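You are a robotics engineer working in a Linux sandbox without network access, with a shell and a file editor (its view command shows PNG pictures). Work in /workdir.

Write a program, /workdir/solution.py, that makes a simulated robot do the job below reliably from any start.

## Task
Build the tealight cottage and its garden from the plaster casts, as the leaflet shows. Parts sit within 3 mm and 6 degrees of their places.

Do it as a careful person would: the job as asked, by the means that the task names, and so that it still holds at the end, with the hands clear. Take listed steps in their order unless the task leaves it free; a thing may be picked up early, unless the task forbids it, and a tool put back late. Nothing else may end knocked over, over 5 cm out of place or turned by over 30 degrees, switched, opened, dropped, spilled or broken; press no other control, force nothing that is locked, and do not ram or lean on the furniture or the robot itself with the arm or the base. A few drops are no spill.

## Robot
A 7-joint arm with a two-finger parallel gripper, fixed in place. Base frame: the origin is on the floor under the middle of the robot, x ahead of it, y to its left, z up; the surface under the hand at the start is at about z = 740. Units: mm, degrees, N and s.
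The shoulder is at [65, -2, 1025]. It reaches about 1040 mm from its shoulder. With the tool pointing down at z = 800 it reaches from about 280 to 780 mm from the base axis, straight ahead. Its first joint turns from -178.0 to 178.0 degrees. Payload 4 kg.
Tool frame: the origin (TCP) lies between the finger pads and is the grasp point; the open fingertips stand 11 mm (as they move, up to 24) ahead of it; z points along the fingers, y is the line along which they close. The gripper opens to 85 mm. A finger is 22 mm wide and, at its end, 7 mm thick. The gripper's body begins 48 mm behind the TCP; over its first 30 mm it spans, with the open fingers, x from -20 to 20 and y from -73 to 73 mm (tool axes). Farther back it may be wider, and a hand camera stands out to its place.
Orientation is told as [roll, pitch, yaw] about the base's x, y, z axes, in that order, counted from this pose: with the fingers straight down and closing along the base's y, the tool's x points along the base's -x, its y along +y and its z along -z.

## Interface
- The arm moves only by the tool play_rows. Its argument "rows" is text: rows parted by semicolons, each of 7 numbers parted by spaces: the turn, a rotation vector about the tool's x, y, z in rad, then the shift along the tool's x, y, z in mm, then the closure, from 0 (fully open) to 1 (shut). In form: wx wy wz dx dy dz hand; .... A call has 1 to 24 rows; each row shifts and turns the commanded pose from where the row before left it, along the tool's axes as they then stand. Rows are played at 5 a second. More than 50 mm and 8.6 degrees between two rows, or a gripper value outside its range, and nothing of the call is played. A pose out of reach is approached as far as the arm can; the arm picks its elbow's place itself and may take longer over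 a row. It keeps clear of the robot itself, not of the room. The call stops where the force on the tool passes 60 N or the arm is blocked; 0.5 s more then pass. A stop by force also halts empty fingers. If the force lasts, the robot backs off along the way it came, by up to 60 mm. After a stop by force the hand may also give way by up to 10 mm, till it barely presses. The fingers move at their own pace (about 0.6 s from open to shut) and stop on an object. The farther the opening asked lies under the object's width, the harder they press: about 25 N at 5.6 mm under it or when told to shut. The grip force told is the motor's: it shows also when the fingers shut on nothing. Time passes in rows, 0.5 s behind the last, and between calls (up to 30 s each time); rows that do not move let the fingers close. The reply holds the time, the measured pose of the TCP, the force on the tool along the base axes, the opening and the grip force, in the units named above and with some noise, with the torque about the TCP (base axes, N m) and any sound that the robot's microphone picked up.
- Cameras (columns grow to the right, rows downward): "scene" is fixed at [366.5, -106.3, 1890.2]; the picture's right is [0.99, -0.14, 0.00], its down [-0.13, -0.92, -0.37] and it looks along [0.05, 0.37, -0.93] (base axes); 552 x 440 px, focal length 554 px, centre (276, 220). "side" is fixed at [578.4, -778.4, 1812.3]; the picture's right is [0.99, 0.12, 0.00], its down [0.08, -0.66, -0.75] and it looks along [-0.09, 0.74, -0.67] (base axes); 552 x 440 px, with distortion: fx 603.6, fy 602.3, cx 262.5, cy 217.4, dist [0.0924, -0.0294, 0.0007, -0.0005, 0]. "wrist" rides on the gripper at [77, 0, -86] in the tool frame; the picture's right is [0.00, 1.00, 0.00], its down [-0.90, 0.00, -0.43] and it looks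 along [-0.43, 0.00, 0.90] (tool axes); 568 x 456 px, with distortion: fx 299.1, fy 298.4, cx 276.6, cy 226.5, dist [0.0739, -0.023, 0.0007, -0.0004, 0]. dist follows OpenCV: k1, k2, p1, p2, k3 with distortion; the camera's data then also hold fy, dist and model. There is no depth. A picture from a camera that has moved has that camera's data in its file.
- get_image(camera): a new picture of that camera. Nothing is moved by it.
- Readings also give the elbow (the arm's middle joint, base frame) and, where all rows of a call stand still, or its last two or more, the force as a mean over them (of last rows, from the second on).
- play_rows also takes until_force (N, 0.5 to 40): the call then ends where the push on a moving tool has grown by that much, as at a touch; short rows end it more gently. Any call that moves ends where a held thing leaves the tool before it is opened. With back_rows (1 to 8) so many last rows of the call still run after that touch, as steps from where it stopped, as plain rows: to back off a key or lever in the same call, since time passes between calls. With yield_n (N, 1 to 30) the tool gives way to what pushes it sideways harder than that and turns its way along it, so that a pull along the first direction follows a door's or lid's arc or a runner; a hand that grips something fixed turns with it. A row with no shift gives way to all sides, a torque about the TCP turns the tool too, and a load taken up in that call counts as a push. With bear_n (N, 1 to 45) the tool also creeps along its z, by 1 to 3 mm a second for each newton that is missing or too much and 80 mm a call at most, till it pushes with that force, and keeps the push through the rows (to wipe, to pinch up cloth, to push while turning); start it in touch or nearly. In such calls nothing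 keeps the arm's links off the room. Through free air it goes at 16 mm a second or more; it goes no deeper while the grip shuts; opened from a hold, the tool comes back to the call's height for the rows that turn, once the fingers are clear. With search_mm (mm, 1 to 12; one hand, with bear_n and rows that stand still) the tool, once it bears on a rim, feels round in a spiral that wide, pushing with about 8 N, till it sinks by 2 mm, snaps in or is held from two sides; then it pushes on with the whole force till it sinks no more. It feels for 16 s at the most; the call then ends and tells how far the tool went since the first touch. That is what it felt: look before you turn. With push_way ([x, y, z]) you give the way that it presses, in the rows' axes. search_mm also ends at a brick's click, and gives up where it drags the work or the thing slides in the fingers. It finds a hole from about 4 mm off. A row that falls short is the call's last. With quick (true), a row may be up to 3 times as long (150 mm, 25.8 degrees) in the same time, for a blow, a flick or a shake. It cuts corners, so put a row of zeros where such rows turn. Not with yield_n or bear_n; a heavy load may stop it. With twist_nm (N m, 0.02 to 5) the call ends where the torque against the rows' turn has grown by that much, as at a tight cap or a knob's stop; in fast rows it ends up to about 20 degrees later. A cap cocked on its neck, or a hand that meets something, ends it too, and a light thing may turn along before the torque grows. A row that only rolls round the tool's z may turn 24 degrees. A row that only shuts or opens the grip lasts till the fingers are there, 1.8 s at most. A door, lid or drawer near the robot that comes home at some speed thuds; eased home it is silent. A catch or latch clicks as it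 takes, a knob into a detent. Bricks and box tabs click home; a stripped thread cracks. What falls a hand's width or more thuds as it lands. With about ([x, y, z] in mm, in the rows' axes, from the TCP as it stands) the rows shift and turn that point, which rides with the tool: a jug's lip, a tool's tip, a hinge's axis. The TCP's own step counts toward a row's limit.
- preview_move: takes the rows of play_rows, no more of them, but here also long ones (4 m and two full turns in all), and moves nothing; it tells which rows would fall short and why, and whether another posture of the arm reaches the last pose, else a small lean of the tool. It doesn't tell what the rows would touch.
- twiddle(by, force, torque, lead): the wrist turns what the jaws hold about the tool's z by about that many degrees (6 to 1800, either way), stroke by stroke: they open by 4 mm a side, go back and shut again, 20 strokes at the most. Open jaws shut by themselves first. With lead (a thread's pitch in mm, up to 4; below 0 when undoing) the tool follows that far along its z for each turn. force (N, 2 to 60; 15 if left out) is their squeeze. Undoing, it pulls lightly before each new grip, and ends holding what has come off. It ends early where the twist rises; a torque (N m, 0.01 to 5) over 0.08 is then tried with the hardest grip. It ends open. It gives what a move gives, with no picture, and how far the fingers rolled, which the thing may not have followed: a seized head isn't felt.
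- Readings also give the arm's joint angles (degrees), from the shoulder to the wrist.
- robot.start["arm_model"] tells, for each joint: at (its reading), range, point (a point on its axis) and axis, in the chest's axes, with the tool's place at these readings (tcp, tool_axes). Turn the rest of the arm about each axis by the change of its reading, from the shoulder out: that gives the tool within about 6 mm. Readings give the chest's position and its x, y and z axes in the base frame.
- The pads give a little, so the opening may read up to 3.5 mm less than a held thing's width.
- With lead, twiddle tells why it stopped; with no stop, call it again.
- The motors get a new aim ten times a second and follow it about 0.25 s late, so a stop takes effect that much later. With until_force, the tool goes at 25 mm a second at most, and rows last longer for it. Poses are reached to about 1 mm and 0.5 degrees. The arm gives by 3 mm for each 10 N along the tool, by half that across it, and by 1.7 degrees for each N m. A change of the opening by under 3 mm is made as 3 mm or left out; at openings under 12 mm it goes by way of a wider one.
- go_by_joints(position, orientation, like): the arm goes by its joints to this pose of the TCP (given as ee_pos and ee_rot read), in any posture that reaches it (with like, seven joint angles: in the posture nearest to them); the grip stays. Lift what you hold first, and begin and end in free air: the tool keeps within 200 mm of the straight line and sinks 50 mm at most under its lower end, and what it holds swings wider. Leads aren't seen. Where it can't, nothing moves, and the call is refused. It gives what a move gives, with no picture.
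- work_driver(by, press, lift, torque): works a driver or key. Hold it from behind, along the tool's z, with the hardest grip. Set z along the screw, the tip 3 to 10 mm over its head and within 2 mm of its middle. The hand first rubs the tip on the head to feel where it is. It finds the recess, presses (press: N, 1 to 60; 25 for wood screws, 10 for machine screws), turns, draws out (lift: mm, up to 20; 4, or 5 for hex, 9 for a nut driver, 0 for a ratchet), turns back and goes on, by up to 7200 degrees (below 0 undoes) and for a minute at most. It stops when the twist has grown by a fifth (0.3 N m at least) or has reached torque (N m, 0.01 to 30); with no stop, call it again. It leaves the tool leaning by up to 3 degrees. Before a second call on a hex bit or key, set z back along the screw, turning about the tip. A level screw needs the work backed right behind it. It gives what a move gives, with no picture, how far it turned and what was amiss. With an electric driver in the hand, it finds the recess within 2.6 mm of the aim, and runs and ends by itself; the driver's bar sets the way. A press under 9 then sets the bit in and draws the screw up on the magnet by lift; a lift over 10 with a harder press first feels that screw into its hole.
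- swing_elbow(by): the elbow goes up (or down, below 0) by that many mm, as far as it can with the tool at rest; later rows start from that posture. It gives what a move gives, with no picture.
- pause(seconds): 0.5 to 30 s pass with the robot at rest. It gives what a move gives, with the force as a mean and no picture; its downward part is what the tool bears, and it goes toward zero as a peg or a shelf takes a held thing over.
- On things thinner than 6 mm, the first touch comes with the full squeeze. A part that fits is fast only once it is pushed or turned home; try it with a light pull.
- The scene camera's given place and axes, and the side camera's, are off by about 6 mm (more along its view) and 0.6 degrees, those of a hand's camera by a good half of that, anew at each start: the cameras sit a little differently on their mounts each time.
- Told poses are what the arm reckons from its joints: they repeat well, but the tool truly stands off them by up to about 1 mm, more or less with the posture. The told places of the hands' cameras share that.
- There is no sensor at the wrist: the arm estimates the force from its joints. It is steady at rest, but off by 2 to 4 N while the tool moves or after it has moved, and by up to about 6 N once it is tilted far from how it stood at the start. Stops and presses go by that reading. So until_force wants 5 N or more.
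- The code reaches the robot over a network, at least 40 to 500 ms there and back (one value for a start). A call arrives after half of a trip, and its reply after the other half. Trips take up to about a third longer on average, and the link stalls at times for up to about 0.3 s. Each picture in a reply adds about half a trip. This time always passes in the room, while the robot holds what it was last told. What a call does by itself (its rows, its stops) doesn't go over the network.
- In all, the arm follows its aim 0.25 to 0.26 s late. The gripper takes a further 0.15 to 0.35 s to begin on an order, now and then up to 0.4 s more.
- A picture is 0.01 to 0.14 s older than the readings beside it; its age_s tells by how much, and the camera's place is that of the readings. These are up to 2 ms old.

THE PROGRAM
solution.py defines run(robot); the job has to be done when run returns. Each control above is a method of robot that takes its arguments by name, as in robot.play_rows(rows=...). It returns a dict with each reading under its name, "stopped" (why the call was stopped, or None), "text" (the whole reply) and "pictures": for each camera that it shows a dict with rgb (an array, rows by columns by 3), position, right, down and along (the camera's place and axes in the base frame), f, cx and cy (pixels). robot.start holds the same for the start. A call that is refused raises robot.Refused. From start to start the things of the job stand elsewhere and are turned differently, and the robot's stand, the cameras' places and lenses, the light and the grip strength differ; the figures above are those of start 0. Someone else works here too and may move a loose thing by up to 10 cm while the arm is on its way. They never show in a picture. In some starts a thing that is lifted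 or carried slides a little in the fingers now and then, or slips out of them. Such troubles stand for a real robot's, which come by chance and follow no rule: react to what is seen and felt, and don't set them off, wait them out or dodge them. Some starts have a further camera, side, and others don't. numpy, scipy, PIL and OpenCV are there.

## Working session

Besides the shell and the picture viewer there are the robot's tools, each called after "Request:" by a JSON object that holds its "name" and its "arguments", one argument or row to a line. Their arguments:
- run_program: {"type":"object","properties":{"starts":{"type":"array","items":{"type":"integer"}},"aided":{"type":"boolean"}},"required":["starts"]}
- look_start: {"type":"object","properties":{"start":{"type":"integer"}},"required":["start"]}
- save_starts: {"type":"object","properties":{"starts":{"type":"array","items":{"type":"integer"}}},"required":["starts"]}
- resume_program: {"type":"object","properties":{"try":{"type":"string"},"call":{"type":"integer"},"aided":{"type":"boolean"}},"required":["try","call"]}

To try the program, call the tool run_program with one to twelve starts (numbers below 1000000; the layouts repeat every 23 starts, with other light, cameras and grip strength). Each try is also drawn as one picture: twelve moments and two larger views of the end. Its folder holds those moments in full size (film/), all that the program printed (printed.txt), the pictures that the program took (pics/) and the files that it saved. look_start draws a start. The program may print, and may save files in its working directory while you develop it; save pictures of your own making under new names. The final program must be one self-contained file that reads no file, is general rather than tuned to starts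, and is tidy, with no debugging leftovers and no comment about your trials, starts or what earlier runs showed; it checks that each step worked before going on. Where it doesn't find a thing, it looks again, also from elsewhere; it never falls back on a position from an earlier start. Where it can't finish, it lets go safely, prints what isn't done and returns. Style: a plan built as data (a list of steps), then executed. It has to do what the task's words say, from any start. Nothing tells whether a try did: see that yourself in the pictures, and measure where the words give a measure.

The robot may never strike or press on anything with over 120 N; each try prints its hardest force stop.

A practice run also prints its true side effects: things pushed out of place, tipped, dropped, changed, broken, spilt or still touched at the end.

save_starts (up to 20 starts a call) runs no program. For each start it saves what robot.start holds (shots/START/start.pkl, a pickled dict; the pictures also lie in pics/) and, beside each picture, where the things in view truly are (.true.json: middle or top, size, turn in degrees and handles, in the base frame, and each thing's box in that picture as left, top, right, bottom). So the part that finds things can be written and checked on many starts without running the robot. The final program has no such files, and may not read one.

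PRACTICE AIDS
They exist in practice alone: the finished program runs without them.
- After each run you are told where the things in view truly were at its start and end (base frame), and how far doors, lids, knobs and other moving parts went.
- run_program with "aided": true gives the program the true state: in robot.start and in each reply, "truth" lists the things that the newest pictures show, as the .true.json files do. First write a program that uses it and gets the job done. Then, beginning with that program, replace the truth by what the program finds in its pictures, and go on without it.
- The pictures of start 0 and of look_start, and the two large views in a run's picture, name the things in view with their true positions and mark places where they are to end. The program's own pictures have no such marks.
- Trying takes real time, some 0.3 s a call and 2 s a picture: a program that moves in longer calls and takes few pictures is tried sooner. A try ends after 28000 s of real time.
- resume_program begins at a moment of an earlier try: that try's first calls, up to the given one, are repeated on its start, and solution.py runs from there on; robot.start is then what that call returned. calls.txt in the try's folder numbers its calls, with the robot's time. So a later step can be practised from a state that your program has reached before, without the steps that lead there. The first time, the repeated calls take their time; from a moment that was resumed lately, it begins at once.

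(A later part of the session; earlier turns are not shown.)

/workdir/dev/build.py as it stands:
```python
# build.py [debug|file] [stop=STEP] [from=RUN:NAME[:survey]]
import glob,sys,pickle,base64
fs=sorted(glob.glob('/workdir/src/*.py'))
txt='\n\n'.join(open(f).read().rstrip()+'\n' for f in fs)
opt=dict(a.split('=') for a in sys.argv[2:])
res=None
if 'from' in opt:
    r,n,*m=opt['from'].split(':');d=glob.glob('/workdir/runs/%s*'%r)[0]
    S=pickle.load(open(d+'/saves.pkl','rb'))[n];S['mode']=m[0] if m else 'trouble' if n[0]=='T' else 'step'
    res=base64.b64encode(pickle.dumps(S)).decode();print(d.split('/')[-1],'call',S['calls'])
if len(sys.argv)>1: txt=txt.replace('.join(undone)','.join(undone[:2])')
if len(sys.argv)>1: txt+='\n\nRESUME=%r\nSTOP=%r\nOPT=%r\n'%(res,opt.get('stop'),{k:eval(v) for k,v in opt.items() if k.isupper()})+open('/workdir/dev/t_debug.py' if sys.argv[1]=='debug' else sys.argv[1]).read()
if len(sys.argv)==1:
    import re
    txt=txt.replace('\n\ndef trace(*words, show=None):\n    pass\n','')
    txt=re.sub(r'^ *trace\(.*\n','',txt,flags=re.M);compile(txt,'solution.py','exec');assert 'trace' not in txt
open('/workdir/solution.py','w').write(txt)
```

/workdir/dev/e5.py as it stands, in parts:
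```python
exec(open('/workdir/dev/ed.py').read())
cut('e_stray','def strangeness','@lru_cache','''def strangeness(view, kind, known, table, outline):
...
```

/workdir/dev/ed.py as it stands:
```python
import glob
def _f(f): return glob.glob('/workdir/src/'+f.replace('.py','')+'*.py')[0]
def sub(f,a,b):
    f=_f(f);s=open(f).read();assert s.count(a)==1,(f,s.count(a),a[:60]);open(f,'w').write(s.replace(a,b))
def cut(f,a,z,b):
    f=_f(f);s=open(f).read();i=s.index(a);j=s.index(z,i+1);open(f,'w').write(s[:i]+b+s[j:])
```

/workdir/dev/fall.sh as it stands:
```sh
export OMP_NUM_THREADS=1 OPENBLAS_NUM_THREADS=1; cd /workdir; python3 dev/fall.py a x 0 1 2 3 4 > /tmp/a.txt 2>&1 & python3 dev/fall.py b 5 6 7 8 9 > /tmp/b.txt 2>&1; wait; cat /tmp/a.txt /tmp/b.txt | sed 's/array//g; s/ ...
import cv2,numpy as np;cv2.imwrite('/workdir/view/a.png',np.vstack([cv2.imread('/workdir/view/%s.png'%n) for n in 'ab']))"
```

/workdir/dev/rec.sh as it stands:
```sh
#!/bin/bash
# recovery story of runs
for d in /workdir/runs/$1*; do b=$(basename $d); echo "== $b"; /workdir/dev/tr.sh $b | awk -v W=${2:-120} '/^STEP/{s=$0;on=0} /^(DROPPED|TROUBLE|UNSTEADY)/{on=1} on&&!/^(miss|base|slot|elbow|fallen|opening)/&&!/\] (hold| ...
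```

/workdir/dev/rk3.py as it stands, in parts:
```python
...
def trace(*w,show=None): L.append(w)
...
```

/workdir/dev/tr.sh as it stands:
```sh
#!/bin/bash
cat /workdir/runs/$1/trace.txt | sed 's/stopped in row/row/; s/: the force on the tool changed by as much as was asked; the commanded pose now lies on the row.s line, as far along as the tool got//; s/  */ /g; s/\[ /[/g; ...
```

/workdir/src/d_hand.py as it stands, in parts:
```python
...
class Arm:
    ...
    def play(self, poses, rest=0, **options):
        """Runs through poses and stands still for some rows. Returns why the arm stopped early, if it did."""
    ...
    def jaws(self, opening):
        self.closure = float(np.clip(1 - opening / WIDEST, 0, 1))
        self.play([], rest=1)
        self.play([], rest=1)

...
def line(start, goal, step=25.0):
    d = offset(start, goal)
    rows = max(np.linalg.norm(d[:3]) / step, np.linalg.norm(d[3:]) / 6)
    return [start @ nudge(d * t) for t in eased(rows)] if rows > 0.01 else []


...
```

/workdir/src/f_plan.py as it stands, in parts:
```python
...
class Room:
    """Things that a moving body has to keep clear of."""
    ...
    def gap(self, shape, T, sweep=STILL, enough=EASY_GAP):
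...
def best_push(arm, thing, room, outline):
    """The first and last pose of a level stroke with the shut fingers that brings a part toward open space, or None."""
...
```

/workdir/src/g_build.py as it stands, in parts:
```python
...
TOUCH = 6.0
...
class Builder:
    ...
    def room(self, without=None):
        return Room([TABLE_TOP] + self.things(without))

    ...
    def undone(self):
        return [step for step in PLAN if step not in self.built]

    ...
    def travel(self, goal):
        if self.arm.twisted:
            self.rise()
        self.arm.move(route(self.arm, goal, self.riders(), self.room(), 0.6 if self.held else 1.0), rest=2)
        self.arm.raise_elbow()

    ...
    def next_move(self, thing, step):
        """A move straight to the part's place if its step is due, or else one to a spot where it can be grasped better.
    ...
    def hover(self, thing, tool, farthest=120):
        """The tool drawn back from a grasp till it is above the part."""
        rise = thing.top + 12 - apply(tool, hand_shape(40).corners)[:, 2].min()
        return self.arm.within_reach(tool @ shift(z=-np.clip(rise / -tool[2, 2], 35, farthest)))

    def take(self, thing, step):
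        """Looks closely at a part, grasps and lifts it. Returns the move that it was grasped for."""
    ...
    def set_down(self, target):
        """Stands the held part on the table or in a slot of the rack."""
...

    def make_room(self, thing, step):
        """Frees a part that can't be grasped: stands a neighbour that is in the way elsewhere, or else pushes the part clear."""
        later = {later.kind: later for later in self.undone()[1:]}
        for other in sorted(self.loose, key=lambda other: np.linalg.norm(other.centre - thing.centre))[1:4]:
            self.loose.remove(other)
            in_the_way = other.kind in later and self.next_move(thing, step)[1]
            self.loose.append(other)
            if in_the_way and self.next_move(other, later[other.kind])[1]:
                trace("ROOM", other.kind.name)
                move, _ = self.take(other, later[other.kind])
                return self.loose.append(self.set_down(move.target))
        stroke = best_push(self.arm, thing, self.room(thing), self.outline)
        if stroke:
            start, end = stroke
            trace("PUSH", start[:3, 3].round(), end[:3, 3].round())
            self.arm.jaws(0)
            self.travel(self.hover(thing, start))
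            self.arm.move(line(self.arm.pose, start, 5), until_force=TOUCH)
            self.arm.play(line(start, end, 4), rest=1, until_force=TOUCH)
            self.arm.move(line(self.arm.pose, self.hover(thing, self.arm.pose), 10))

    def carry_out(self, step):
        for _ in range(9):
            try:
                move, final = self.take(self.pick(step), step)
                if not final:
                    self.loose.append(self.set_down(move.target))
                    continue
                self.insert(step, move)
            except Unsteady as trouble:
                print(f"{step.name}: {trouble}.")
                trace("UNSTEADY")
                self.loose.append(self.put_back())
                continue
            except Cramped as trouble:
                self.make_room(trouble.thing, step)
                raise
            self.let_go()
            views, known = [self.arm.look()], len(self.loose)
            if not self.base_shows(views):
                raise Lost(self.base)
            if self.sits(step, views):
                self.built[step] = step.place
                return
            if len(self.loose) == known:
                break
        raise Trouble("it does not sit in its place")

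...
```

```bash
cd /workdir && cat > /tmp/e.py <<'EOF'
exec(open('/workdir/dev/ed.py').read())
cut('g_build','    def make_room(self, thing, step):','    def carry_out(self, step):','''    def make_room(self, thing, step):
        """Frees a part that can't be grasped: stands a neighbour that is in the way elsewhere,
        or else pushes the part, or one that lies against it, toward open space."""
        later = {later.kind: later for later in self.undone()[1:]}
        neighbours = sorted(self.loose, key=lambda other: np.linalg.norm(other.centre - thing.centre))[1:4]
        for other in neighbours:
            self.loose.remove(other)
            in_the_way = other.kind in later and self.next_move(thing, step)[1]
            self.loose.append(other)
            if in_the_way and self.next_move(other, later[other.kind])[1]:
                trace("ROOM", other.kind.name)
                move, _ = self.take(other, later[other.kind])
                return self.loose.append(self.set_down(move.target))
        for other in [thing] + [other for other in neighbours if Room([other]).gap(*thing.body) < 3]:
            stroke = best_push(self.arm, other, self.room(other), self.outline)
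            if stroke:
                return self.push(other, *stroke)

    def push(self, thing, start, end):
        arm = self.arm
        trace("PUSH", start[:3, 3].round(), end[:3, 3].round())
        arm.jaws(0)
        self.travel(self.hover(thing, start))
        arm.move(line(arm.pose, start, 5), until_force=TOUCH)
        arm.play(line(start, end, 4), rest=1, until_force=TOUCH)
        arm.move(line(arm.pose, self.hover(thing, arm.pose), 10))

''')
EOF
python3 /tmp/e.py && python3 dev/build.py debug DROP=3 SEED=1 && python3 -c "import solution" && bash dev/fall.sh
```

```text
x window wall 6s 0.68, 270.7, 516.6, 789.7, -0.4 , -0.68, 0.62 0.69, 96, 0.92, 0.68, 92, 0.92, 0.58, 52, 0.87,
x window wall 6s 0.88, 275.7, 491.5, 775.1,  0.01, -0.2 , -0.98 0.88, 75, 0.42, 0.87, 73, 0.43, 0.86, 72, 0.42
0 window wall 7s 0.97, 419. , 476.5, 743.4, -0., -1., 0. 0.97, 230, 0.87, 0.97, 230, 0.86, 0.97, 230, 0.86, 0.
0 gable 8s 0.9,  1.8, 551.3, 749. , -1., -0., 0. 0.86, 239, 0.97, 0.86, 238, 0.97, 0.85, 236, 0.97, 0.85, 231,
0 chimney pot 8s 0.86, 566.1, 170.1, 748.3, -0.5 , 0.86, 0.08 0.86, 70, 0.88, 0.86, 70, 0.87, 0.87, 70, 0.87, 
0 fir 8s 0.75, 543.2, -54.4, 752.5, -0.83, -0.48, -0.27 0.81, 91, 0.42, 0.81, 91, 0.42, 0.81, 90, 0.43, 0.81, 
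1 fence 10s 0.86, 156.4, 394.9, 761.5,  0., -1., -0. 0.86, 329, 0.88, 0.85, 328, 0.88, 0.85, 328, 0.88, 0.85, 
1 tealight 7s 0.92, 296.4, 269.5, 757. , -0., -0., 1. 0.91, 119, 0.8, 0.91, 115, 0.8, 0.9, 115, 0.8, 0.91, 114
1 fir 8s 0.84, 704.5, 21.4, 752.6, -0.96, 0.12, -0.24 0.83, 107, 0.45, 0.83, 106, 0.45, 0.82, 105, 0.46, 0.82,
1 fir 8s 0.81, 626.6, 327.8, 752.5,  0.25, -0.93, -0.27 0.83, 106, 0.44, 0.82, 103, 0.42, 0.83, 103, 0.43, 0.8
2 side wall 7s 0.94, 404.4, 282.7, 766.4,  1., -0., -0. 0.94, 116, 0.45, 0.94, 116, 0.45, 0.93, 115, 0.44, 0.9
2 tealight 7s 0.86,  662. , -445.3, 757. ,  0., -0., 1. 0.84, 94, 0.86, 0.82, 92, 0.86, 0.81, 88, 0.86, 0.81, 
2 fir 10s 0.76,  666.8, -119.4, 752.6, -0.95, -0.18, -0.25 0.85, 108, 0.48, 0.85, 107, 0.48, 0.84, 107, 0.49, 
2 fir 8s 0.77,  558.4, -191.6, 752.6, -0.77, -0.59, -0.26 0.76, 76, 0.42, 0.74, 75, 0.42, 0.75, 75, 0.42, 0.75
3 side wall 7s 0.86, 341.1, 497.5, 776. , -0.89, 0. , 0.45 0.93, 171, 0.76, 0.92, 168, 0.79, 0.92, 168, 0.76, 
3 post 8s  0.25, -59, 0.17, 0.21, -64, 0.17, 0.24, -66, 0.17, 0.26, -68, 0.17
3 chimney pot 7s 0.81, 414.1, 170.6, 748.5, 0.99, 0.15, 0.06 0.81, 68, 0.65, 0.81, 68, 0.65, 0.8, 67, 0.65, 0.
3 fence 8s 0.77, 204.4, 465. , 762.9, -0.01, 1. , 0.08 0.78, 201, 0.8, 0.78, 197, 0.8, 0.78, 197, 0.8, 0.78, 1
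4 window wall 7s 0.96, 342.3, 517.1, 773.9, -0. , -0.79, 0.61 0.96, 200, 0.66, 0.96, 200, 0.65, 0.96, 200, 0.6
4 gable 7s 0.84, 115.9, 629.9, 749. , -1., -0., 0. 0.86, 234, 0.97, 0.86, 234, 0.97, 0.86, 234, 0.97, 0.86, 23
4 chimney pot 7s 0.9, 618.9, 270. , 748.3, -0. , 1. , 0.08 0.9, 86, 0.89, 0.9, 85, 0.89, 0.85, 73, 0.89, 0.65,
4 slab 7s 0.92, 589.9, 139.6, 753.5,  0., -0., 1. 0.92, 406, 0.85, 0.92, 405, 0.85, 0.92, 405, 0.85, 0.92, 405
5 window wall 9s 0.89, 333.9, 518.1, 792.6, -0.77, 0.64, 0.  0.9, 197, 0.32, 0.89, 197, 0.34, 0.89, 196, 0.33,
5 gable 7s 0.86, 165.6, 705.3, 749. , 1., 0., 0. 0.82, 206, 0.98, 0.82, 206, 0.98, 0.82, 206, 0.98, 0.82, 203,
5 fir 8s 0.78, 731.5, 136.1, 752.5, -0.93, 0.25, -0.27 0.8, 92, 0.47, 0.79, 90, 0.46, 0.79, 90, 0.46, 0.8, 90,
5 ridge 7s 0.93, 678.2, 162.9, 745.7, -0., 0., 1. 0.93, 344, 0.92, 0.93, 344, 0.91, 0.92, 343, 0.91, 0.92, 343
6 window wall 7s 0.97, 474.7, 483.2, 743.4,  0., -1., -0. 0.95, 214, 0.82, 0.94, 209, 0.81, 0.94, 209, 0.8, 0.
6 post 8s 0.84, 184.4, 562.4, 776. , -0., -0., 1. 0.84, 198, 0.68, 0.85, 198, 0.68, 0.85, 198, 0.68, 0.84, 197
6 slab 8s 0.92, 604.2, 111. , 753.5, 0., 0., 1. 0.92, 458, 0.86, 0.92, 458, 0.86, 0.92, 458, 0.86, 0.92, 458, 
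7 fence 9s 0.8, 188.4, 411.5, 774. , 0., 0., 1. 0.8, 178, 0.45, 0.8, 178, 0.45, 0.8, 178, 0.46, 0.8, 177, 0.46
7 post 8s 0.86, 357.5, 551.6, 748.9, -1., 0., 0. 0.86, 212, 0.94, 0.86, 211, 0.94, 0.86, 211, 0.94, 0.86, 206,
7 fir 9s 0.71, 717.8, 191.3, 752.6, -0.8 , -0.55, -0.24 0.71, 69, 0.44, 0.72, 69, 0.44, 0.71, 66, 0.43, 0.7, 6
7 ridge 7s 0.95, 573.8, 220.1, 745.7, 0., 0., 1. 0.94, 329, 0.83, 0.93, 322, 0.84, 0.93, 318, 0.83, 0.93, 317,
8 side wall 7s 0.95, 368. , 363. , 753.8, -0.1 , -0.95, 0.29 0.96, 236, 0.82, 0.96, 236, 0.82, 0.95, 235, 0.82
8 gable 7s 0.91, 250.6, 606.5, 749. ,  1., -0., 0. 0.88, 247, 0.97, 0.88, 246, 0.97, 0.88, 244, 0.97, 0.88, 24
8 slab 7s 0.94, 745. , -89.2, 753.5, 0., 0., 1. 0.95, 444, 0.86, 0.94, 443, 0.86, 0.94, 443, 0.86, 0.94, 443, 
9 side wall 7s 0.95, 395. , 543.5, 761.4, 0., 1., 0. 0.95, 166, 0.85, 0.95, 166, 0.85, 0.95, 166, 0.85, 0.95, 
9 gable 7s 0.9, 140.4, 635.2, 769.5, -0., 0., 1. 0.9, 339, 0.98, 0.9, 339, 0.98, 0.9, 338, 0.98, 0.9, 338, 0.9
9 chimney pot 1s  
9 slab 7s 0.92, 641.5, 287.6, 758.3,  0. , -0.31, 0.95 0.93, 405, 0.84, 0.93, 405, 0.84, 0.93, 405, 0.84, 0.93
```

Request:
{"name": "run_program", "arguments": {
  "starts": [115,109,113,116,117,118]
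}}

```text
start 115: the program ran to its end; ended at 1779 s after 721 calls; force stops 0; side effects: none; picture: runs/036_start115/film.png
truly, at the start (base frame, mm): garden base middle [398.0, 271.0, 748.0], turned -106.0 degrees; battery tealight middle [620.0, 233.0, 757.0], turned -88.0 degrees; corner post middle [326.0, 112.0, 776.0], turned -40.0 degrees; corner post middle [250.0, 188.0, 776.0], turned 152.0 degrees; corner post middle [526.0, 398.0, 776.0], turned -84.0 degrees; corner post middle [74.0, 480.0, 776.0], turned 148.0 degrees; picket fence middle [180.0, 322.0, 764.0], turned -45.0 degrees; picket fence middle [209.0, 350.0, 764.0], turned -45.0 degrees; side wall middle [237.0, 378.0, 776.0], turned -45.0 degrees; side wall middle [265.0, 407.0, 776.0], turned -45.0 degrees; door wall middle [293.0, 435.0, 776.0], turned -45.0 degrees; window wall middle [322.0, 463.0, 776.0], turned -45.0 degrees; cottage gable middle [-9.0, 564.0, 770.0], turned -60.0 degrees; roof slab middle [801.0, 61.0, 754.0], turned -47.0 degrees; chimney pot middle [569.0, 205.0, 752.0], turned -111.0 degrees; potted fir middle [576.0, 1.0, 769.0], turned -29.0 degrees
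truly, at the end (base frame, mm): garden base middle [398.0, 271.0, 748.0], turned -106.0 degrees; battery tealight middle [420.0, 264.0, 767.0], turned -88.0 degrees; corner post middle [437.0, 209.0, 783.0], turned 73.0 degrees; corner post middle [464.0, 302.0, 783.0], turned 164.0 degrees; corner post middle [402.0, 319.0, 783.0], turned -107.0 degrees; corner post middle [375.0, 227.0, 783.0], turned -16.0 degrees; picket fence middle [180.0, 322.0, 764.0], turned -45.0 degrees; picket fence middle [209.0, 350.0, 764.0], turned -45.0 degrees; side wall middle [433.0, 310.0, 784.0], turned 164.0 degrees; side wall middle [406.0, 218.0, 784.0], turned -16.0 degrees; door wall middle [451.0, 255.0, 784.0], turned 74.0 degrees; window wall middle [321.0, 421.0, 761.0], turned -45.0 degrees; cottage gable middle [-9.0, 564.0, 770.0], turned -60.0 degrees; roof slab middle [801.0, 61.0, 754.0], turned -47.0 degrees; chimney pot middle [569.0, 205.0, 752.0], turned -111.0 degrees; potted fir middle [576.0, 1.0, 769.0], turned -29.0 degrees
front left post: it has shifted in the fingers.
window wall: dropped.
Looking again: no door wall in sight.
Looking again: no door wall in sight.
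Looking again: no door wall in sight.
Looking again: no door wall in sight.
Looking again: no door wall in sight.
Looking again: no door wall in sight.
Stopping: the door wall could not be set.
Not done: door wall, left gable.
built 8 N 20.9 presses 9

start 109: the program ran to its end; ended at 1820 s after 902 calls; force stops 0; side effects: none; picture: runs/036_start109/film.png
truly, at the start (base frame, mm): garden base middle [452.0, 225.0, 748.0], turned -133.0 degrees; battery tealight middle [669.0, 271.0, 757.0], turned -16.0 degrees; corner post middle [286.0, 450.0, 776.0], turned -14.0 degrees; corner post middle [519.0, 355.0, 776.0], turned -107.0 degrees; corner post middle [600.0, 305.0, 776.0], turned -88.0 degrees; corner post middle [504.0, 482.0, 776.0], turned -29.0 degrees; picket fence middle [282.0, 289.0, 764.0], turned -43.0 degrees; picket fence middle [309.0, 318.0, 764.0], turned -43.0 degrees; side wall middle [336.0, 348.0, 776.0], turned -43.0 degrees; side wall middle [363.0, 377.0, 776.0], turned -43.0 degrees; door wall middle [391.0, 406.0, 776.0], turned -43.0 degrees; window wall middle [418.0, 435.0, 776.0], turned -43.0 degrees; cottage gable middle [233.0, 259.0, 770.0], turned 44.0 degrees; roof slab middle [563.0, 21.0, 754.0], turned 105.0 degrees; chimney pot middle [776.0, 3.0, 752.0], turned 89.0 degrees; potted fir middle [653.0, -88.0, 769.0], turned -14.0 degrees
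truly, at the end (base frame, mm): garden base middle [452.0, 225.0, 748.0], turned -133.0 degrees; battery tealight middle [469.0, 209.0, 767.0], turned -14.0 degrees; corner post middle [412.0, 196.0, 783.0], turned -43.0 degrees; corner post middle [478.0, 266.0, 783.0], turned -133.0 degrees; corner post middle [525.0, 222.0, 783.0], turned 137.0 degrees; corner post middle [459.0, 152.0, 783.0], turned 47.0 degrees; picket fence middle [433.0, 303.0, 764.0], turned 48.0 degrees; picket fence middle [373.0, 239.0, 764.0], turned 47.0 degrees; side wall middle [436.0, 174.0, 784.0], turned -43.0 degrees; side wall middle [502.0, 244.0, 784.0], turned 137.0 degrees; door wall middle [445.0, 231.0, 784.0], turned -133.0 degrees; window wall middle [492.0, 187.0, 784.0], turned -133.0 degrees; cottage gable middle [436.0, 175.0, 842.0], turned 47.0 degrees; roof slab middle [444.0, 232.0, 842.0], turned -133.0 degrees; chimney pot middle [436.0, 175.0, 873.0], turned 91.0 degrees; potted fir middle [481.0, 305.0, 777.0], turned -56.0 degrees
right wall: dropped.
ridge: dropped.
left fence: dropped.
The cottage and its garden are built.
built 20 N 34.2 presses 20

start 113: the program ran to its end; ended at 3132 s after 1373 calls; force stops 0; side effects: none; picture: runs/036_start113/film.png
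truly, at the start (base frame, mm): garden base middle [455.0, 351.0, 748.0], turned -78.0 degrees; battery tealight middle [667.0, 41.0, 757.0], turned -148.0 degrees; corner post middle [251.0, 303.0, 776.0], turned 109.0 degrees; corner post middle [52.0, 508.0, 776.0], turned -154.0 degrees; corner post middle [136.0, 653.0, 776.0], turned 148.0 degrees; corner post middle [259.0, 729.0, 776.0], turned -173.0 degrees; picket fence middle [172.0, 376.0, 764.0], turned -41.0 degrees; picket fence middle [199.0, 406.0, 764.0], turned -41.0 degrees; side wall middle [225.0, 436.0, 776.0], turned -41.0 degrees; side wall middle [252.0, 466.0, 776.0], turned -41.0 degrees; door wall middle [278.0, 496.0, 776.0], turned -41.0 degrees; window wall middle [305.0, 526.0, 776.0], turned -41.0 degrees; cottage gable middle [106.0, 530.0, 770.0], turned -116.0 degrees; roof slab middle [690.0, 164.0, 754.0], turned -50.0 degrees; chimney pot middle [444.0, 83.0, 752.0], turned -160.0 degrees; potted fir middle [566.0, 24.0, 769.0], turned 134.0 degrees
truly, at the end (base frame, mm): garden base middle [455.0, 351.0, 748.0], turned -78.0 degrees; battery tealight middle [477.0, 356.0, 767.0], turned -152.0 degrees; corner post middle [519.0, 316.0, 783.0], turned 102.0 degrees; corner post middle [456.0, 302.0, 783.0], turned 12.0 degrees; corner post middle [436.0, 396.0, 783.0], turned -77.0 degrees; corner post middle [499.0, 409.0, 783.0], turned -167.0 degrees; picket fence middle [399.0, 294.0, 764.0], turned 102.0 degrees; picket fence middle [381.0, 380.0, 764.0], turned 102.0 degrees; side wall middle [468.0, 402.0, 784.0], turned -168.0 degrees; side wall middle [487.0, 309.0, 784.0], turned -168.0 degrees; door wall middle [446.0, 349.0, 784.0], turned -78.0 degrees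; window wall middle [509.0, 363.0, 784.0], turned 102.0 degrees; cottage gable middle [488.0, 309.0, 842.0], turned 102.0 degrees; roof slab middle [445.0, 349.0, 842.0], turned -78.0 degrees; chimney pot middle [488.0, 309.0, 873.0], turned -164.0 degrees; potted fir middle [440.0, 268.0, 777.0], turned -50.0 degrees
front right post: dropped.
left wall: dropped.
right wall: the side wall is not where it was.
right wall: the side wall is not where it was.
right wall: the side wall is not where it was.
right wall: the side wall is not where it was.
right wall: the side wall is not where it was.
left chimney pot: dropped.
The cottage and its garden are built.
built 20 N 26.5 presses 20

start 116: the program ran to its end; ended at 2097 s after 1015 calls; force stops 0; side effects: none; picture: runs/036_start116/film.png
truly, at the start (base frame, mm): garden base middle [417.0, 394.0, 748.0], turned -124.0 degrees; battery tealight middle [297.0, 272.0, 757.0], turned 37.0 degrees; corner post middle [24.0, 613.0, 776.0], turned 125.0 degrees; corner post middle [361.0, 574.0, 776.0], turned -137.0 degrees; corner post middle [279.0, 322.0, 776.0], turned 62.0 degrees; corner post middle [122.0, 636.0, 776.0], turned 146.0 degrees; picket fence middle [180.0, 392.0, 764.0], turned -45.0 degrees; picket fence middle [209.0, 421.0, 764.0], turned -45.0 degrees; side wall middle [237.0, 449.0, 776.0], turned -45.0 degrees; side wall middle [265.0, 477.0, 776.0], turned -45.0 degrees; door wall middle [293.0, 506.0, 776.0], turned -45.0 degrees; window wall middle [322.0, 534.0, 776.0], turned -45.0 degrees; cottage gable middle [116.0, 529.0, 770.0], turned 85.0 degrees; roof slab middle [458.0, 133.0, 754.0], turned 137.0 degrees; chimney pot middle [629.0, 159.0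, 752.0], turned 159.0 degrees; potted fir middle [672.0, 33.0, 769.0], turned 102.0 degrees
truly, at the end (base frame, mm): garden base middle [417.0, 394.0, 748.0], turned -124.0 degrees; battery tealight middle [436.0, 382.0, 767.0], turned 32.0 degrees; corner post middle [436.0, 323.0, 783.0], turned 56.0 degrees; corner post middle [436.0, 439.0, 783.0], turned -124.0 degrees; corner post middle [383.0, 359.0, 783.0], turned -34.0 degrees; corner post middle [489.0, 404.0, 783.0], turned 146.0 degrees; picket fence middle [336.0, 394.0, 764.0], turned 57.0 degrees; picket fence middle [385.0, 468.0, 764.0], turned 56.0 degrees; side wall middle [463.0, 421.0, 784.0], turned -34.0 degrees; side wall middle [409.0, 341.0, 784.0], turned -34.0 degrees; door wall middle [410.0, 399.0, 784.0], turned -124.0 degrees; window wall middle [462.0, 364.0, 784.0], turned -124.0 degrees; cottage gable middle [462.0, 421.0, 842.0], turned -123.0 degrees; roof slab middle [408.0, 400.0, 842.0], turned -123.0 degrees; chimney pot middle [462.0, 421.0, 873.0], turned 155.0 degrees; potted fir middle [346.0, 348.0, 777.0], turned 98.0 degrees
front left post: dropped.
left wall: dropped.
right wall: dropped.
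The cottage and its garden are built.
built 20 N 33.6 presses 20

start 117: the program ran to its end; ended at 1782 s after 997 calls; force stops 0; side effects: none; picture: runs/036_start117/film.png
truly, at the start (base frame, mm): garden base middle [481.0, -57.0, 748.0], turned -93.0 degrees; battery tealight middle [708.0, -441.0, 757.0], turned -3.0 degrees; corner post middle [619.0, 311.0, 776.0], turned -164.0 degrees; corner post middle [375.0, 259.0, 776.0], turned 58.0 degrees; corner post middle [372.0, 451.0, 776.0], turned -170.0 degrees; corner post middle [647.0, -3.0, 776.0], turned 59.0 degrees; picket fence middle [394.0, 159.0, 764.0], turned -95.0 degrees; picket fence middle [434.0, 155.0, 764.0], turned -95.0 degrees; side wall middle [474.0, 151.0, 776.0], turned -95.0 degrees; side wall middle [514.0, 148.0, 776.0], turned -95.0 degrees; door wall middle [554.0, 144.0, 776.0], turned -95.0 degrees; window wall middle [594.0, 140.0, 776.0], turned -95.0 degrees; cottage gable middle [485.0, 308.0, 770.0], turned 167.0 degrees; roof slab middle [399.0, -376.0, 754.0], turned -129.0 degrees; chimney pot middle [607.0, -170.0, 752.0], turned 168.0 degrees; potted fir middle [729.0, -293.0, 769.0], turned -111.0 degrees
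truly, at the end (base frame, mm): garden base middle [481.0, -57.0, 748.0], turned -93.0 degrees; battery tealight middle [504.0, -58.0, 767.0], turned 149.0 degrees; corner post middle [538.0, -12.0, 783.0], turned 177.0 degrees; corner post middle [469.0, -104.0, 783.0], turned -3.0 degrees; corner post middle [474.0, -8.0, 783.0], turned -93.0 degrees; corner post middle [533.0, -108.0, 783.0], turned 87.0 degrees; picket fence middle [412.0, -97.0, 764.0], turned 87.0 degrees; picket fence middle [416.0, -9.0, 764.0], turned -93.0 degrees; side wall middle [501.0, -106.0, 784.0], turned -3.0 degrees; side wall middle [506.0, -10.0, 784.0], turned -3.0 degrees; door wall middle [471.0, -56.0, 784.0], turned -93.0 degrees; window wall middle [536.0, -60.0, 784.0], turned -93.0 degrees; cottage gable middle [506.0, -10.0, 842.0], turned 87.0 degrees; roof slab middle [470.0, -56.0, 842.0], turned -93.0 degrees; chimney pot middle [501.0, -106.0, 873.0], turned -107.0 degrees; potted fir middle [452.0, 23.0, 777.0], turned 126.0 degrees
right gable: dropped.
right chimney pot: dropped.
right chimney pot: the chimney pot is not where it was.
left fir: dropped.
The cottage and its garden are built.
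built 20 N 26.4 presses 20

start 118: the program ran to its end; ended at 2060 s after 989 calls; force stops 0; side effects: none; picture: runs/036_start118/film.png
truly, at the start (base frame, mm): garden base middle [476.0, 466.0, 748.0], turned -44.0 degrees; battery tealight middle [857.0, 176.0, 757.0], turned 168.0 degrees; corner post middle [74.0, 611.0, 776.0], turned -146.0 degrees; corner post middle [344.0, 281.0, 776.0], turned 151.0 degrees; corner post middle [257.0, 378.0, 776.0], turned -31.0 degrees; corner post middle [214.0, 703.0, 776.0], turned 115.0 degrees; picket fence middle [182.0, 455.0, 764.0], turned -48.0 degrees; picket fence middle [212.0, 481.0, 764.0], turned -48.0 degrees; side wall middle [242.0, 508.0, 776.0], turned -48.0 degrees; side wall middle [272.0, 535.0, 776.0], turned -48.0 degrees; door wall middle [302.0, 561.0, 776.0], turned -48.0 degrees; window wall middle [332.0, 588.0, 776.0], turned -48.0 degrees; cottage gable middle [324.0, 743.0, 770.0], turned 87.0 degrees; roof slab middle [639.0, 271.0, 754.0], turned 163.0 degrees; chimney pot middle [444.0, 235.0, 752.0], turned -47.0 degrees; potted fir middle [375.0, 383.0, 769.0], turned 21.0 degrees
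truly, at the end (base frame, mm): garden base middle [476.0, 466.0, 748.0], turned -44.0 degrees; battery tealight middle [492.0, 482.0, 767.0], turned 169.0 degrees; corner post middle [435.0, 492.0, 783.0], turned -44.0 degrees; corner post middle [549.0, 472.0, 783.0], turned 136.0 degrees; corner post middle [504.0, 426.0, 783.0], turned 46.0 degrees; corner post middle [479.0, 539.0, 783.0], turned -134.0 degrees; picket fence middle [398.0, 448.0, 764.0], turned -44.0 degrees; picket fence middle [461.0, 387.0, 764.0], turned -44.0 degrees; side wall middle [526.0, 449.0, 784.0], turned -134.0 degrees; side wall middle [457.0, 516.0, 784.0], turned -134.0 degrees; door wall middle [469.0, 459.0, 784.0], turned -44.0 degrees; window wall middle [514.0, 506.0, 784.0], turned -44.0 degrees; cottage gable middle [526.0, 449.0, 842.0], turned -44.0 degrees; roof slab middle [469.0, 458.0, 842.0], turned -44.0 degrees; chimney pot middle [457.0, 515.0, 873.0], turned -46.0 degrees; potted fir middle [397.0, 496.0, 777.0], turned 111.0 degrees
tealight: the arm stopped: stopped in row 11: the held thing left the tool; the commanded pose is now the measured one.
window wall: dropped.
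left wall: dropped.
left fence: it has shifted in the fingers.
right fence: dropped.
right fence: the fence is not where it was.
The cottage and its garden are built.
built 20 N 17.1 presses 20
```

```bash
cd /workdir && bash dev/rec.sh 036_start115 170 | head -60; dev/tr.sh 036_start115 | grep -n -i "slot\|stock" | cut -c1-260 | head -50
```

```text
== 036_start115
STEP front left post @78
  UNSTEADY
  down [-0.07
  [32] pin post 0.86 [47. 27. 18. 37.]
  grasp True 0.2 17.8 lean 0 0 tips 0 0
  [37] hold SLID 0.79 [0.59 0.92 0.85] [0. 1.5 0.] [-0.02 -0.04 0.02 -0.09 0.03 0.02]
  pressed row
  pressed None
  [47] verify front left post 0.92 [-0.37 0.27 0.01 0.22 0.09 -0.31] [46. 27. 14. 32.]
STEP window wall @239
  DROPPED window wall 0.44 [287. 414. 813.]
  TROUBLE dropped T0 @257
  [99] found door wall 0.91 [308.3 409.6 784.3] [-0. -0.46 0.89]
  blue [-0.24, -0.25, 0.51, 0.24]
  stock 7 stock 7 [('window wall', 296.0, 439.0, 11 'window wall', 308.0, 410.0, 27)]
  [127] found door wall 0.89 [308.3 409.8 784.4] [-0. 0.46 -0.89]
  blue [-0.25, -0.24, 0.23, 0.49]
  stock 3 stock 3 [('window wall', 296.0, 439.0, 11 'window wall', 308.0, 410.0, 27)]
  [145] found door wall 0.86 [308.2 409.7 784.4] [0. -0.46 -0.89]
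  blue [-0.25, -0.24, 0.24, 0.5]
  stock 4 stock 4 [('window wall', 296.0, 439.0, 11 'window wall', 308.0, 410.0, 27)]
  [146] pin window wall 0.85 [26.]
  grasp False 1.2 6.85 lean 11 0 tips 11 0
  down [0.8
  [150] pin window wall 0.95 [54.]
  grasp True 0.2 6.85 lean 0 0 tips 0 0
  [153] guide back left post 0.93 [-0.09 0. -0.]
  [153] guide back right post 0.91 [-0.01 0.03 0.]
  [154] guide back left post 0.9 [-0.12 0.03 -0.]
  [154] guide back right post 0.91 [-0. 0.04 0.]
  pressed None
  [155] verify window wall 0.97 [0.32 0.23 0.23 -0.09 0.09 0.43] [48.]
6:slot 0 window wall 0.92 [93. 52. -40. -1. -31. -7. -31. -46. 152. 152. 19. 12.] [-0.2 0.1 0. 0. 0. -0.] 0.94
7:slot 1 window wall 0.9 [80. 64. 5. -33. -26. -15. -27. -28. 140. 140. 19. 7.] [-0.2 0.1 0. 0. 0. -0.] 0.91
8:slot 2 side wall 0.93 [98. 98. -29. 6. -37. -7. -26. -47. 47. 26. -15. -77.] [-0.1 0.1 0. 0. 0. -0.] 0.8
9:slot 3 side wall 0.94 [91. 91. -19. -1. -30. -24. -37. -32. 61. 27. -35. 2.] [-0.2 0. 0. 0. 0. -0.] 0.84
10:slot 4 fence 0.89 [-0. 13. -7. -31. 131. 131. 65. 43. -7. -15. -23. -53.] [-0.2 -0.1 0. 0. 0. -0.] 0.8
11:slot 5 fence 0.86 [-34. -40. -49. -12. 137. 137. 26. 25. -79. -88. -64. -48.] [-0.2 -0.2 0. 0. 0. -0.] 0.85
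12:slot 0 window wall 0.92 [93. 52. -40. -1. -31. -7. -31. -46. 152. 152. 19. 12.] [-0.2 0.1 0. 0. 0. -0.] 0.94
13:slot 1 window wall 0.9 [80. 64. 5. -33. -26. -15. -27. -28. 140. 140. 19. 7.] [-0.2 0.1 0. 0. 0. -0.] 0.91
14:slot 2 side wall 0.93 [98. 98. -29. 6. -37. -7. -26. -47. 47. 26. -15. -77.] [-0.1 0.1 0. 0. 0. -0.] 0.8
15:slot 3 side wall 0.94 [91. 91. -19. -1. -30. -24. -37. -32. 61. 27. -35. 2.] [-0.2 0. 0. 0. 0. -0.] 0.84
16:slot 4 fence 0.89 [-0. 13. -7. -31. 131. 131. 65. 43. -7. -15. -23. -53.] [-0.2 -0.1 0. 0. 0. -0.] 0.8
17:slot 5 fence 0.86 [-34. -40. -49. -12. 137. 137. 26. 25. -79. -88. -64. -48.] [-0.2 -0.2 0. 0. 0. -0.] 0.85
18:stock 5 [('window wall', 321.0, 465.0, 0), ('door wall', 293.0, 436.0, 0), ('side wall', 265.0, 408.0, 0), ('side wall', 237.0, 379.0, 0), ('fence', 209.0, 351.0, 0), ('fence', 181.0, 322.0, 0), ('gable', -10.0, 564.0, 0), ('gable', 188.0, 500.0, 0), ('slab
178:slot 0 window wall 0.4 [-19. -19. -30. -41. -74. -91. -48. -111. -10. -21. -39. -73.] [8.4 2.2 0. 0. 0. 0.] 0.02
179:slot 1 window wall 0.65 [-14. -15. -5. 53. -30. -33. -41. -39. -19. -22. -35. 62.] [-0.2 1.1 0.1 11.2 0. 0.] 0.81
180:slot 2 side wall 0.96 [100. 100. 26. -22. -32. -20. -25. -60. 49. 33. 4. -14.] [-0.3 0.1 0. 0. 0. -0.] 0.89
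181:slot 3 side wall 0.93 [90. 90. -28. 5. -31. -24. -20. -50. 44. 35. -27. -17.] [-0.3 0. 0. 0. 0. 0.1] 0.88
182:slot 4 fence 0.91 [-2. -0. 5. -19. 134. 133. 22. 59. -12. -26. -9. -29.] [-0.2 -0. 0. 0. 0. -0.] 0.73
183:slot 5 fence 0.9 [-54. -36. -43. 6. 155. 155. 35. -4. -57. -78. -68. -20.] [-0.2 -0.1 0. 0. 0. 0.] 0.75
184:slot 0 window wall 0.4 [-17. -19. -32. -60. -80. -77. -50. -104. -9. -20. -39. -72.] [8.4 2.2 0. 0. 0. 0.] 0.02
185:slot 1 window wall 0.65 [-14. -15. -5. 53. -30. -33. -41. -39. -19. -22. -35. 62.] [-0.2 1.1 0.1 11.2 0. 0.] 0.81
186:slot 2 side wall 0.96 [100. 100. 26. -22. -32. -20. -25. -60. 49. 33. 4. -14.] [-0.3 0.1 0. 0. 0. -0.] 0.89
187:slot 3 side wall 0.93 [90. 90. -28. 5. -31. -24. -20. -50. 44. 35. -27. -17.] [-0.3 0. 0. 0. 0. 0.1] 0.88
188:slot 4 fence 0.91 [-2. -0. 5. -19. 134. 133. 22. 59. -12. -26. -9. -29.] [-0.2 -0. 0. 0. 0. -0.] 0.73
189:slot 5 fence 0.9 [-54. -36. -43. 6. 155. 155. 35. -4. -57. -78. -68. -20.] [-0.2 -0.1 0. 0. 0. 0.] 0.75
218:stock 7 [('window wall', 296.0, 439.0, 11), ('side wall', 265.0, 407.0, 0), ('side wall', 237.0, 379.0, 0), ('fence', 209.0, 351.0, 0), ('fence', 181.0, 322.0, 0), ('gable', -11.0, 564.0, 0), ('gable', 189.0, 500.0, 0), ('slab', 813.0, 240.0, 0), ('slab', 
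221:slot 0 side wall 0.29 [-56. -60. -35. -42. -85. -86. -59. -104. -80. -82. -42. -53.] [26.6 -1.5 0.1 -12.5 0. -0.1] 0.06
222:slot 1 window wall 0.72 [-19. -14. -14. 58. -25. -29. -34. -38. -20. -22. -21. 82.] [-0.3 1.2 0.1 11.2 0. 0.] 0.79
223:slot 2 side wall 0.94 [106. 106. 14. -19. -44. -17. -19. -30. 60. 53. -2. -21.] [-0.2 0.1 0. 0. 0. -0.] 0.84
224:slot 3 side wall 0.93 [89. 89. 10. 5. -28. -31. -28. -41. 44. 34. -10. -14.] [-0.2 0. 0. 0. 0. 0.1] 0.87
225:slot 4 fence 0.92 [21. 21. -7. 1. 135. 135. 23. 12. 9. -4. -29. -27.] [-0.2 -0.1 0. 0. 0. 0.1] 0.75
226:slot 5 fence 0.9 [-50. -35. -43. 5. 153. 153. 29. 17. -64. -79. -76. -28.] [-0.2 -0.2 0. 0. 0. 0.1] 0.76
227:slot 0 side wall 0.26 [-57. -61. -40. -43. -81. -77. -90. -100. -79. -83. -42. -53.] [25.4 -1.5 0.1 -12.5 0. -0.1] 0.07
228:slot 1 window wall 0.72 [-19. -14. -14. 58. -25. -29. -34. -38. -20. -22. -21. 82.] [-0.3 1.2 0.1 11.2 0. 0.] 0.79
229:slot 2 side wall 0.94 [106. 106. 14. -19. -44. -17. -19. -30. 60. 53. -2. -21.] [-0.2 0.1 0. 0. 0. -0.] 0.84
230:slot 3 side wall 0.93 [89. 89. 10. 5. -28. -31. -28. -41. 44. 34. -10. -14.] [-0.2 0. 0. 0. 0. 0.1] 0.87
231:slot 4 fence 0.92 [21. 21. -7. 1. 135. 135. 23. 12. 9. -4. -29. -27.] [-0.2 -0.1 0. 0. 0. 0.1] 0.75
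232:slot 5 fence 0.9 [-50. -35. -43. 5. 153. 153. 29. 17. -64. -79. -76. -28.] [-0.2 -0.2 0. 0. 0. 0.1] 0.76
248:stock 3 [('window wall', 296.0, 439.0, 11), ('side wall', 265.0, 408.0, 0), ('side wall', 237.0, 379.0, 0), ('fence', 209.0, 351.0, 0), ('fence', 181.0, 322.0, 0), ('gable', -10.0, 564.0, 0), ('gable', 188.0, 498.0, 0), ('chimney pot', 730.0, 54.0, 0), ('s
251:slot 0 fence 0.32 [-53. -61. -45. -44. -74. -63. -38. -105. -78. -80. -45. -55.] [22.6 -0.5 0.1 -11.2 -0. 0.1] -0.22
252:slot 1 window wall 0.78 [-30. -26. -7. 68. -25. -24. -39. -35. -46. -36. -32. 103.] [-0.2 1.2 0.1 11.3 0. 0.] 0.8
253:slot 2 side wall 0.94 [100. 100. 37. -23. -28. -22. -31. -28. 52. 35. 7. -24.] [-0.2 0.1 0. 0. 0. -0.] 0.88
254:slot 3 side wall 0.94 [95. 95. -6. 6. -35. -37. -45. -45. 57. 50. -3. -15.] [-0.2 0. 0. 0. 0. 0.1] 0.89
255:slot 4 fence 0.91 [15. 22. -19. -25. 132. 132. 7. 1. 21. 1. -32. -40.] [-0.2 -0. 0. 0. 0. 0.] 0.74
256:slot 5 fence 0.88 [-45. -44. -45. 3. 149. 148. 26. 2. -57. -76. -78. -24.] [-0.2 -0.1 0. 0. 0. 0.1] 0.78
257:slot 0 window wall 0.31 [-51. -62. -45. -45. -84. -79. -75. -99. -77. -79. -44. -54.] [10.5 -0.4 0.1 -11.3 0. -0.] 0.04
258:slot 1 window wall 0.78 [-30. -26. -7. 68. -25. -24. -39. -35. -46. -36. -32. 103.] [-0.2 1.2 0.1 11.3 0. 0.] 0.8
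259:slot 2 side wall 0.94 [100. 100. 37. -23. -28. -22. -31. -28. 52. 35. 7. -24.] [-0.2 0.1 0. 0. 0. -0.] 0.88
260:slot 3 side wall 0.94 [95. 95. -6. 6. -35. -37. -45. -45. 57. 50. -3. -15.] [-0.2 0. 0. 0. 0. 0.1] 0.89
261:slot 4 fence 0.91 [15. 22. -19. -25. 132. 132. 7. 1. 21. 1. -32. -40.] [-0.2 -0. 0. 0. 0. 0.] 0.74
```

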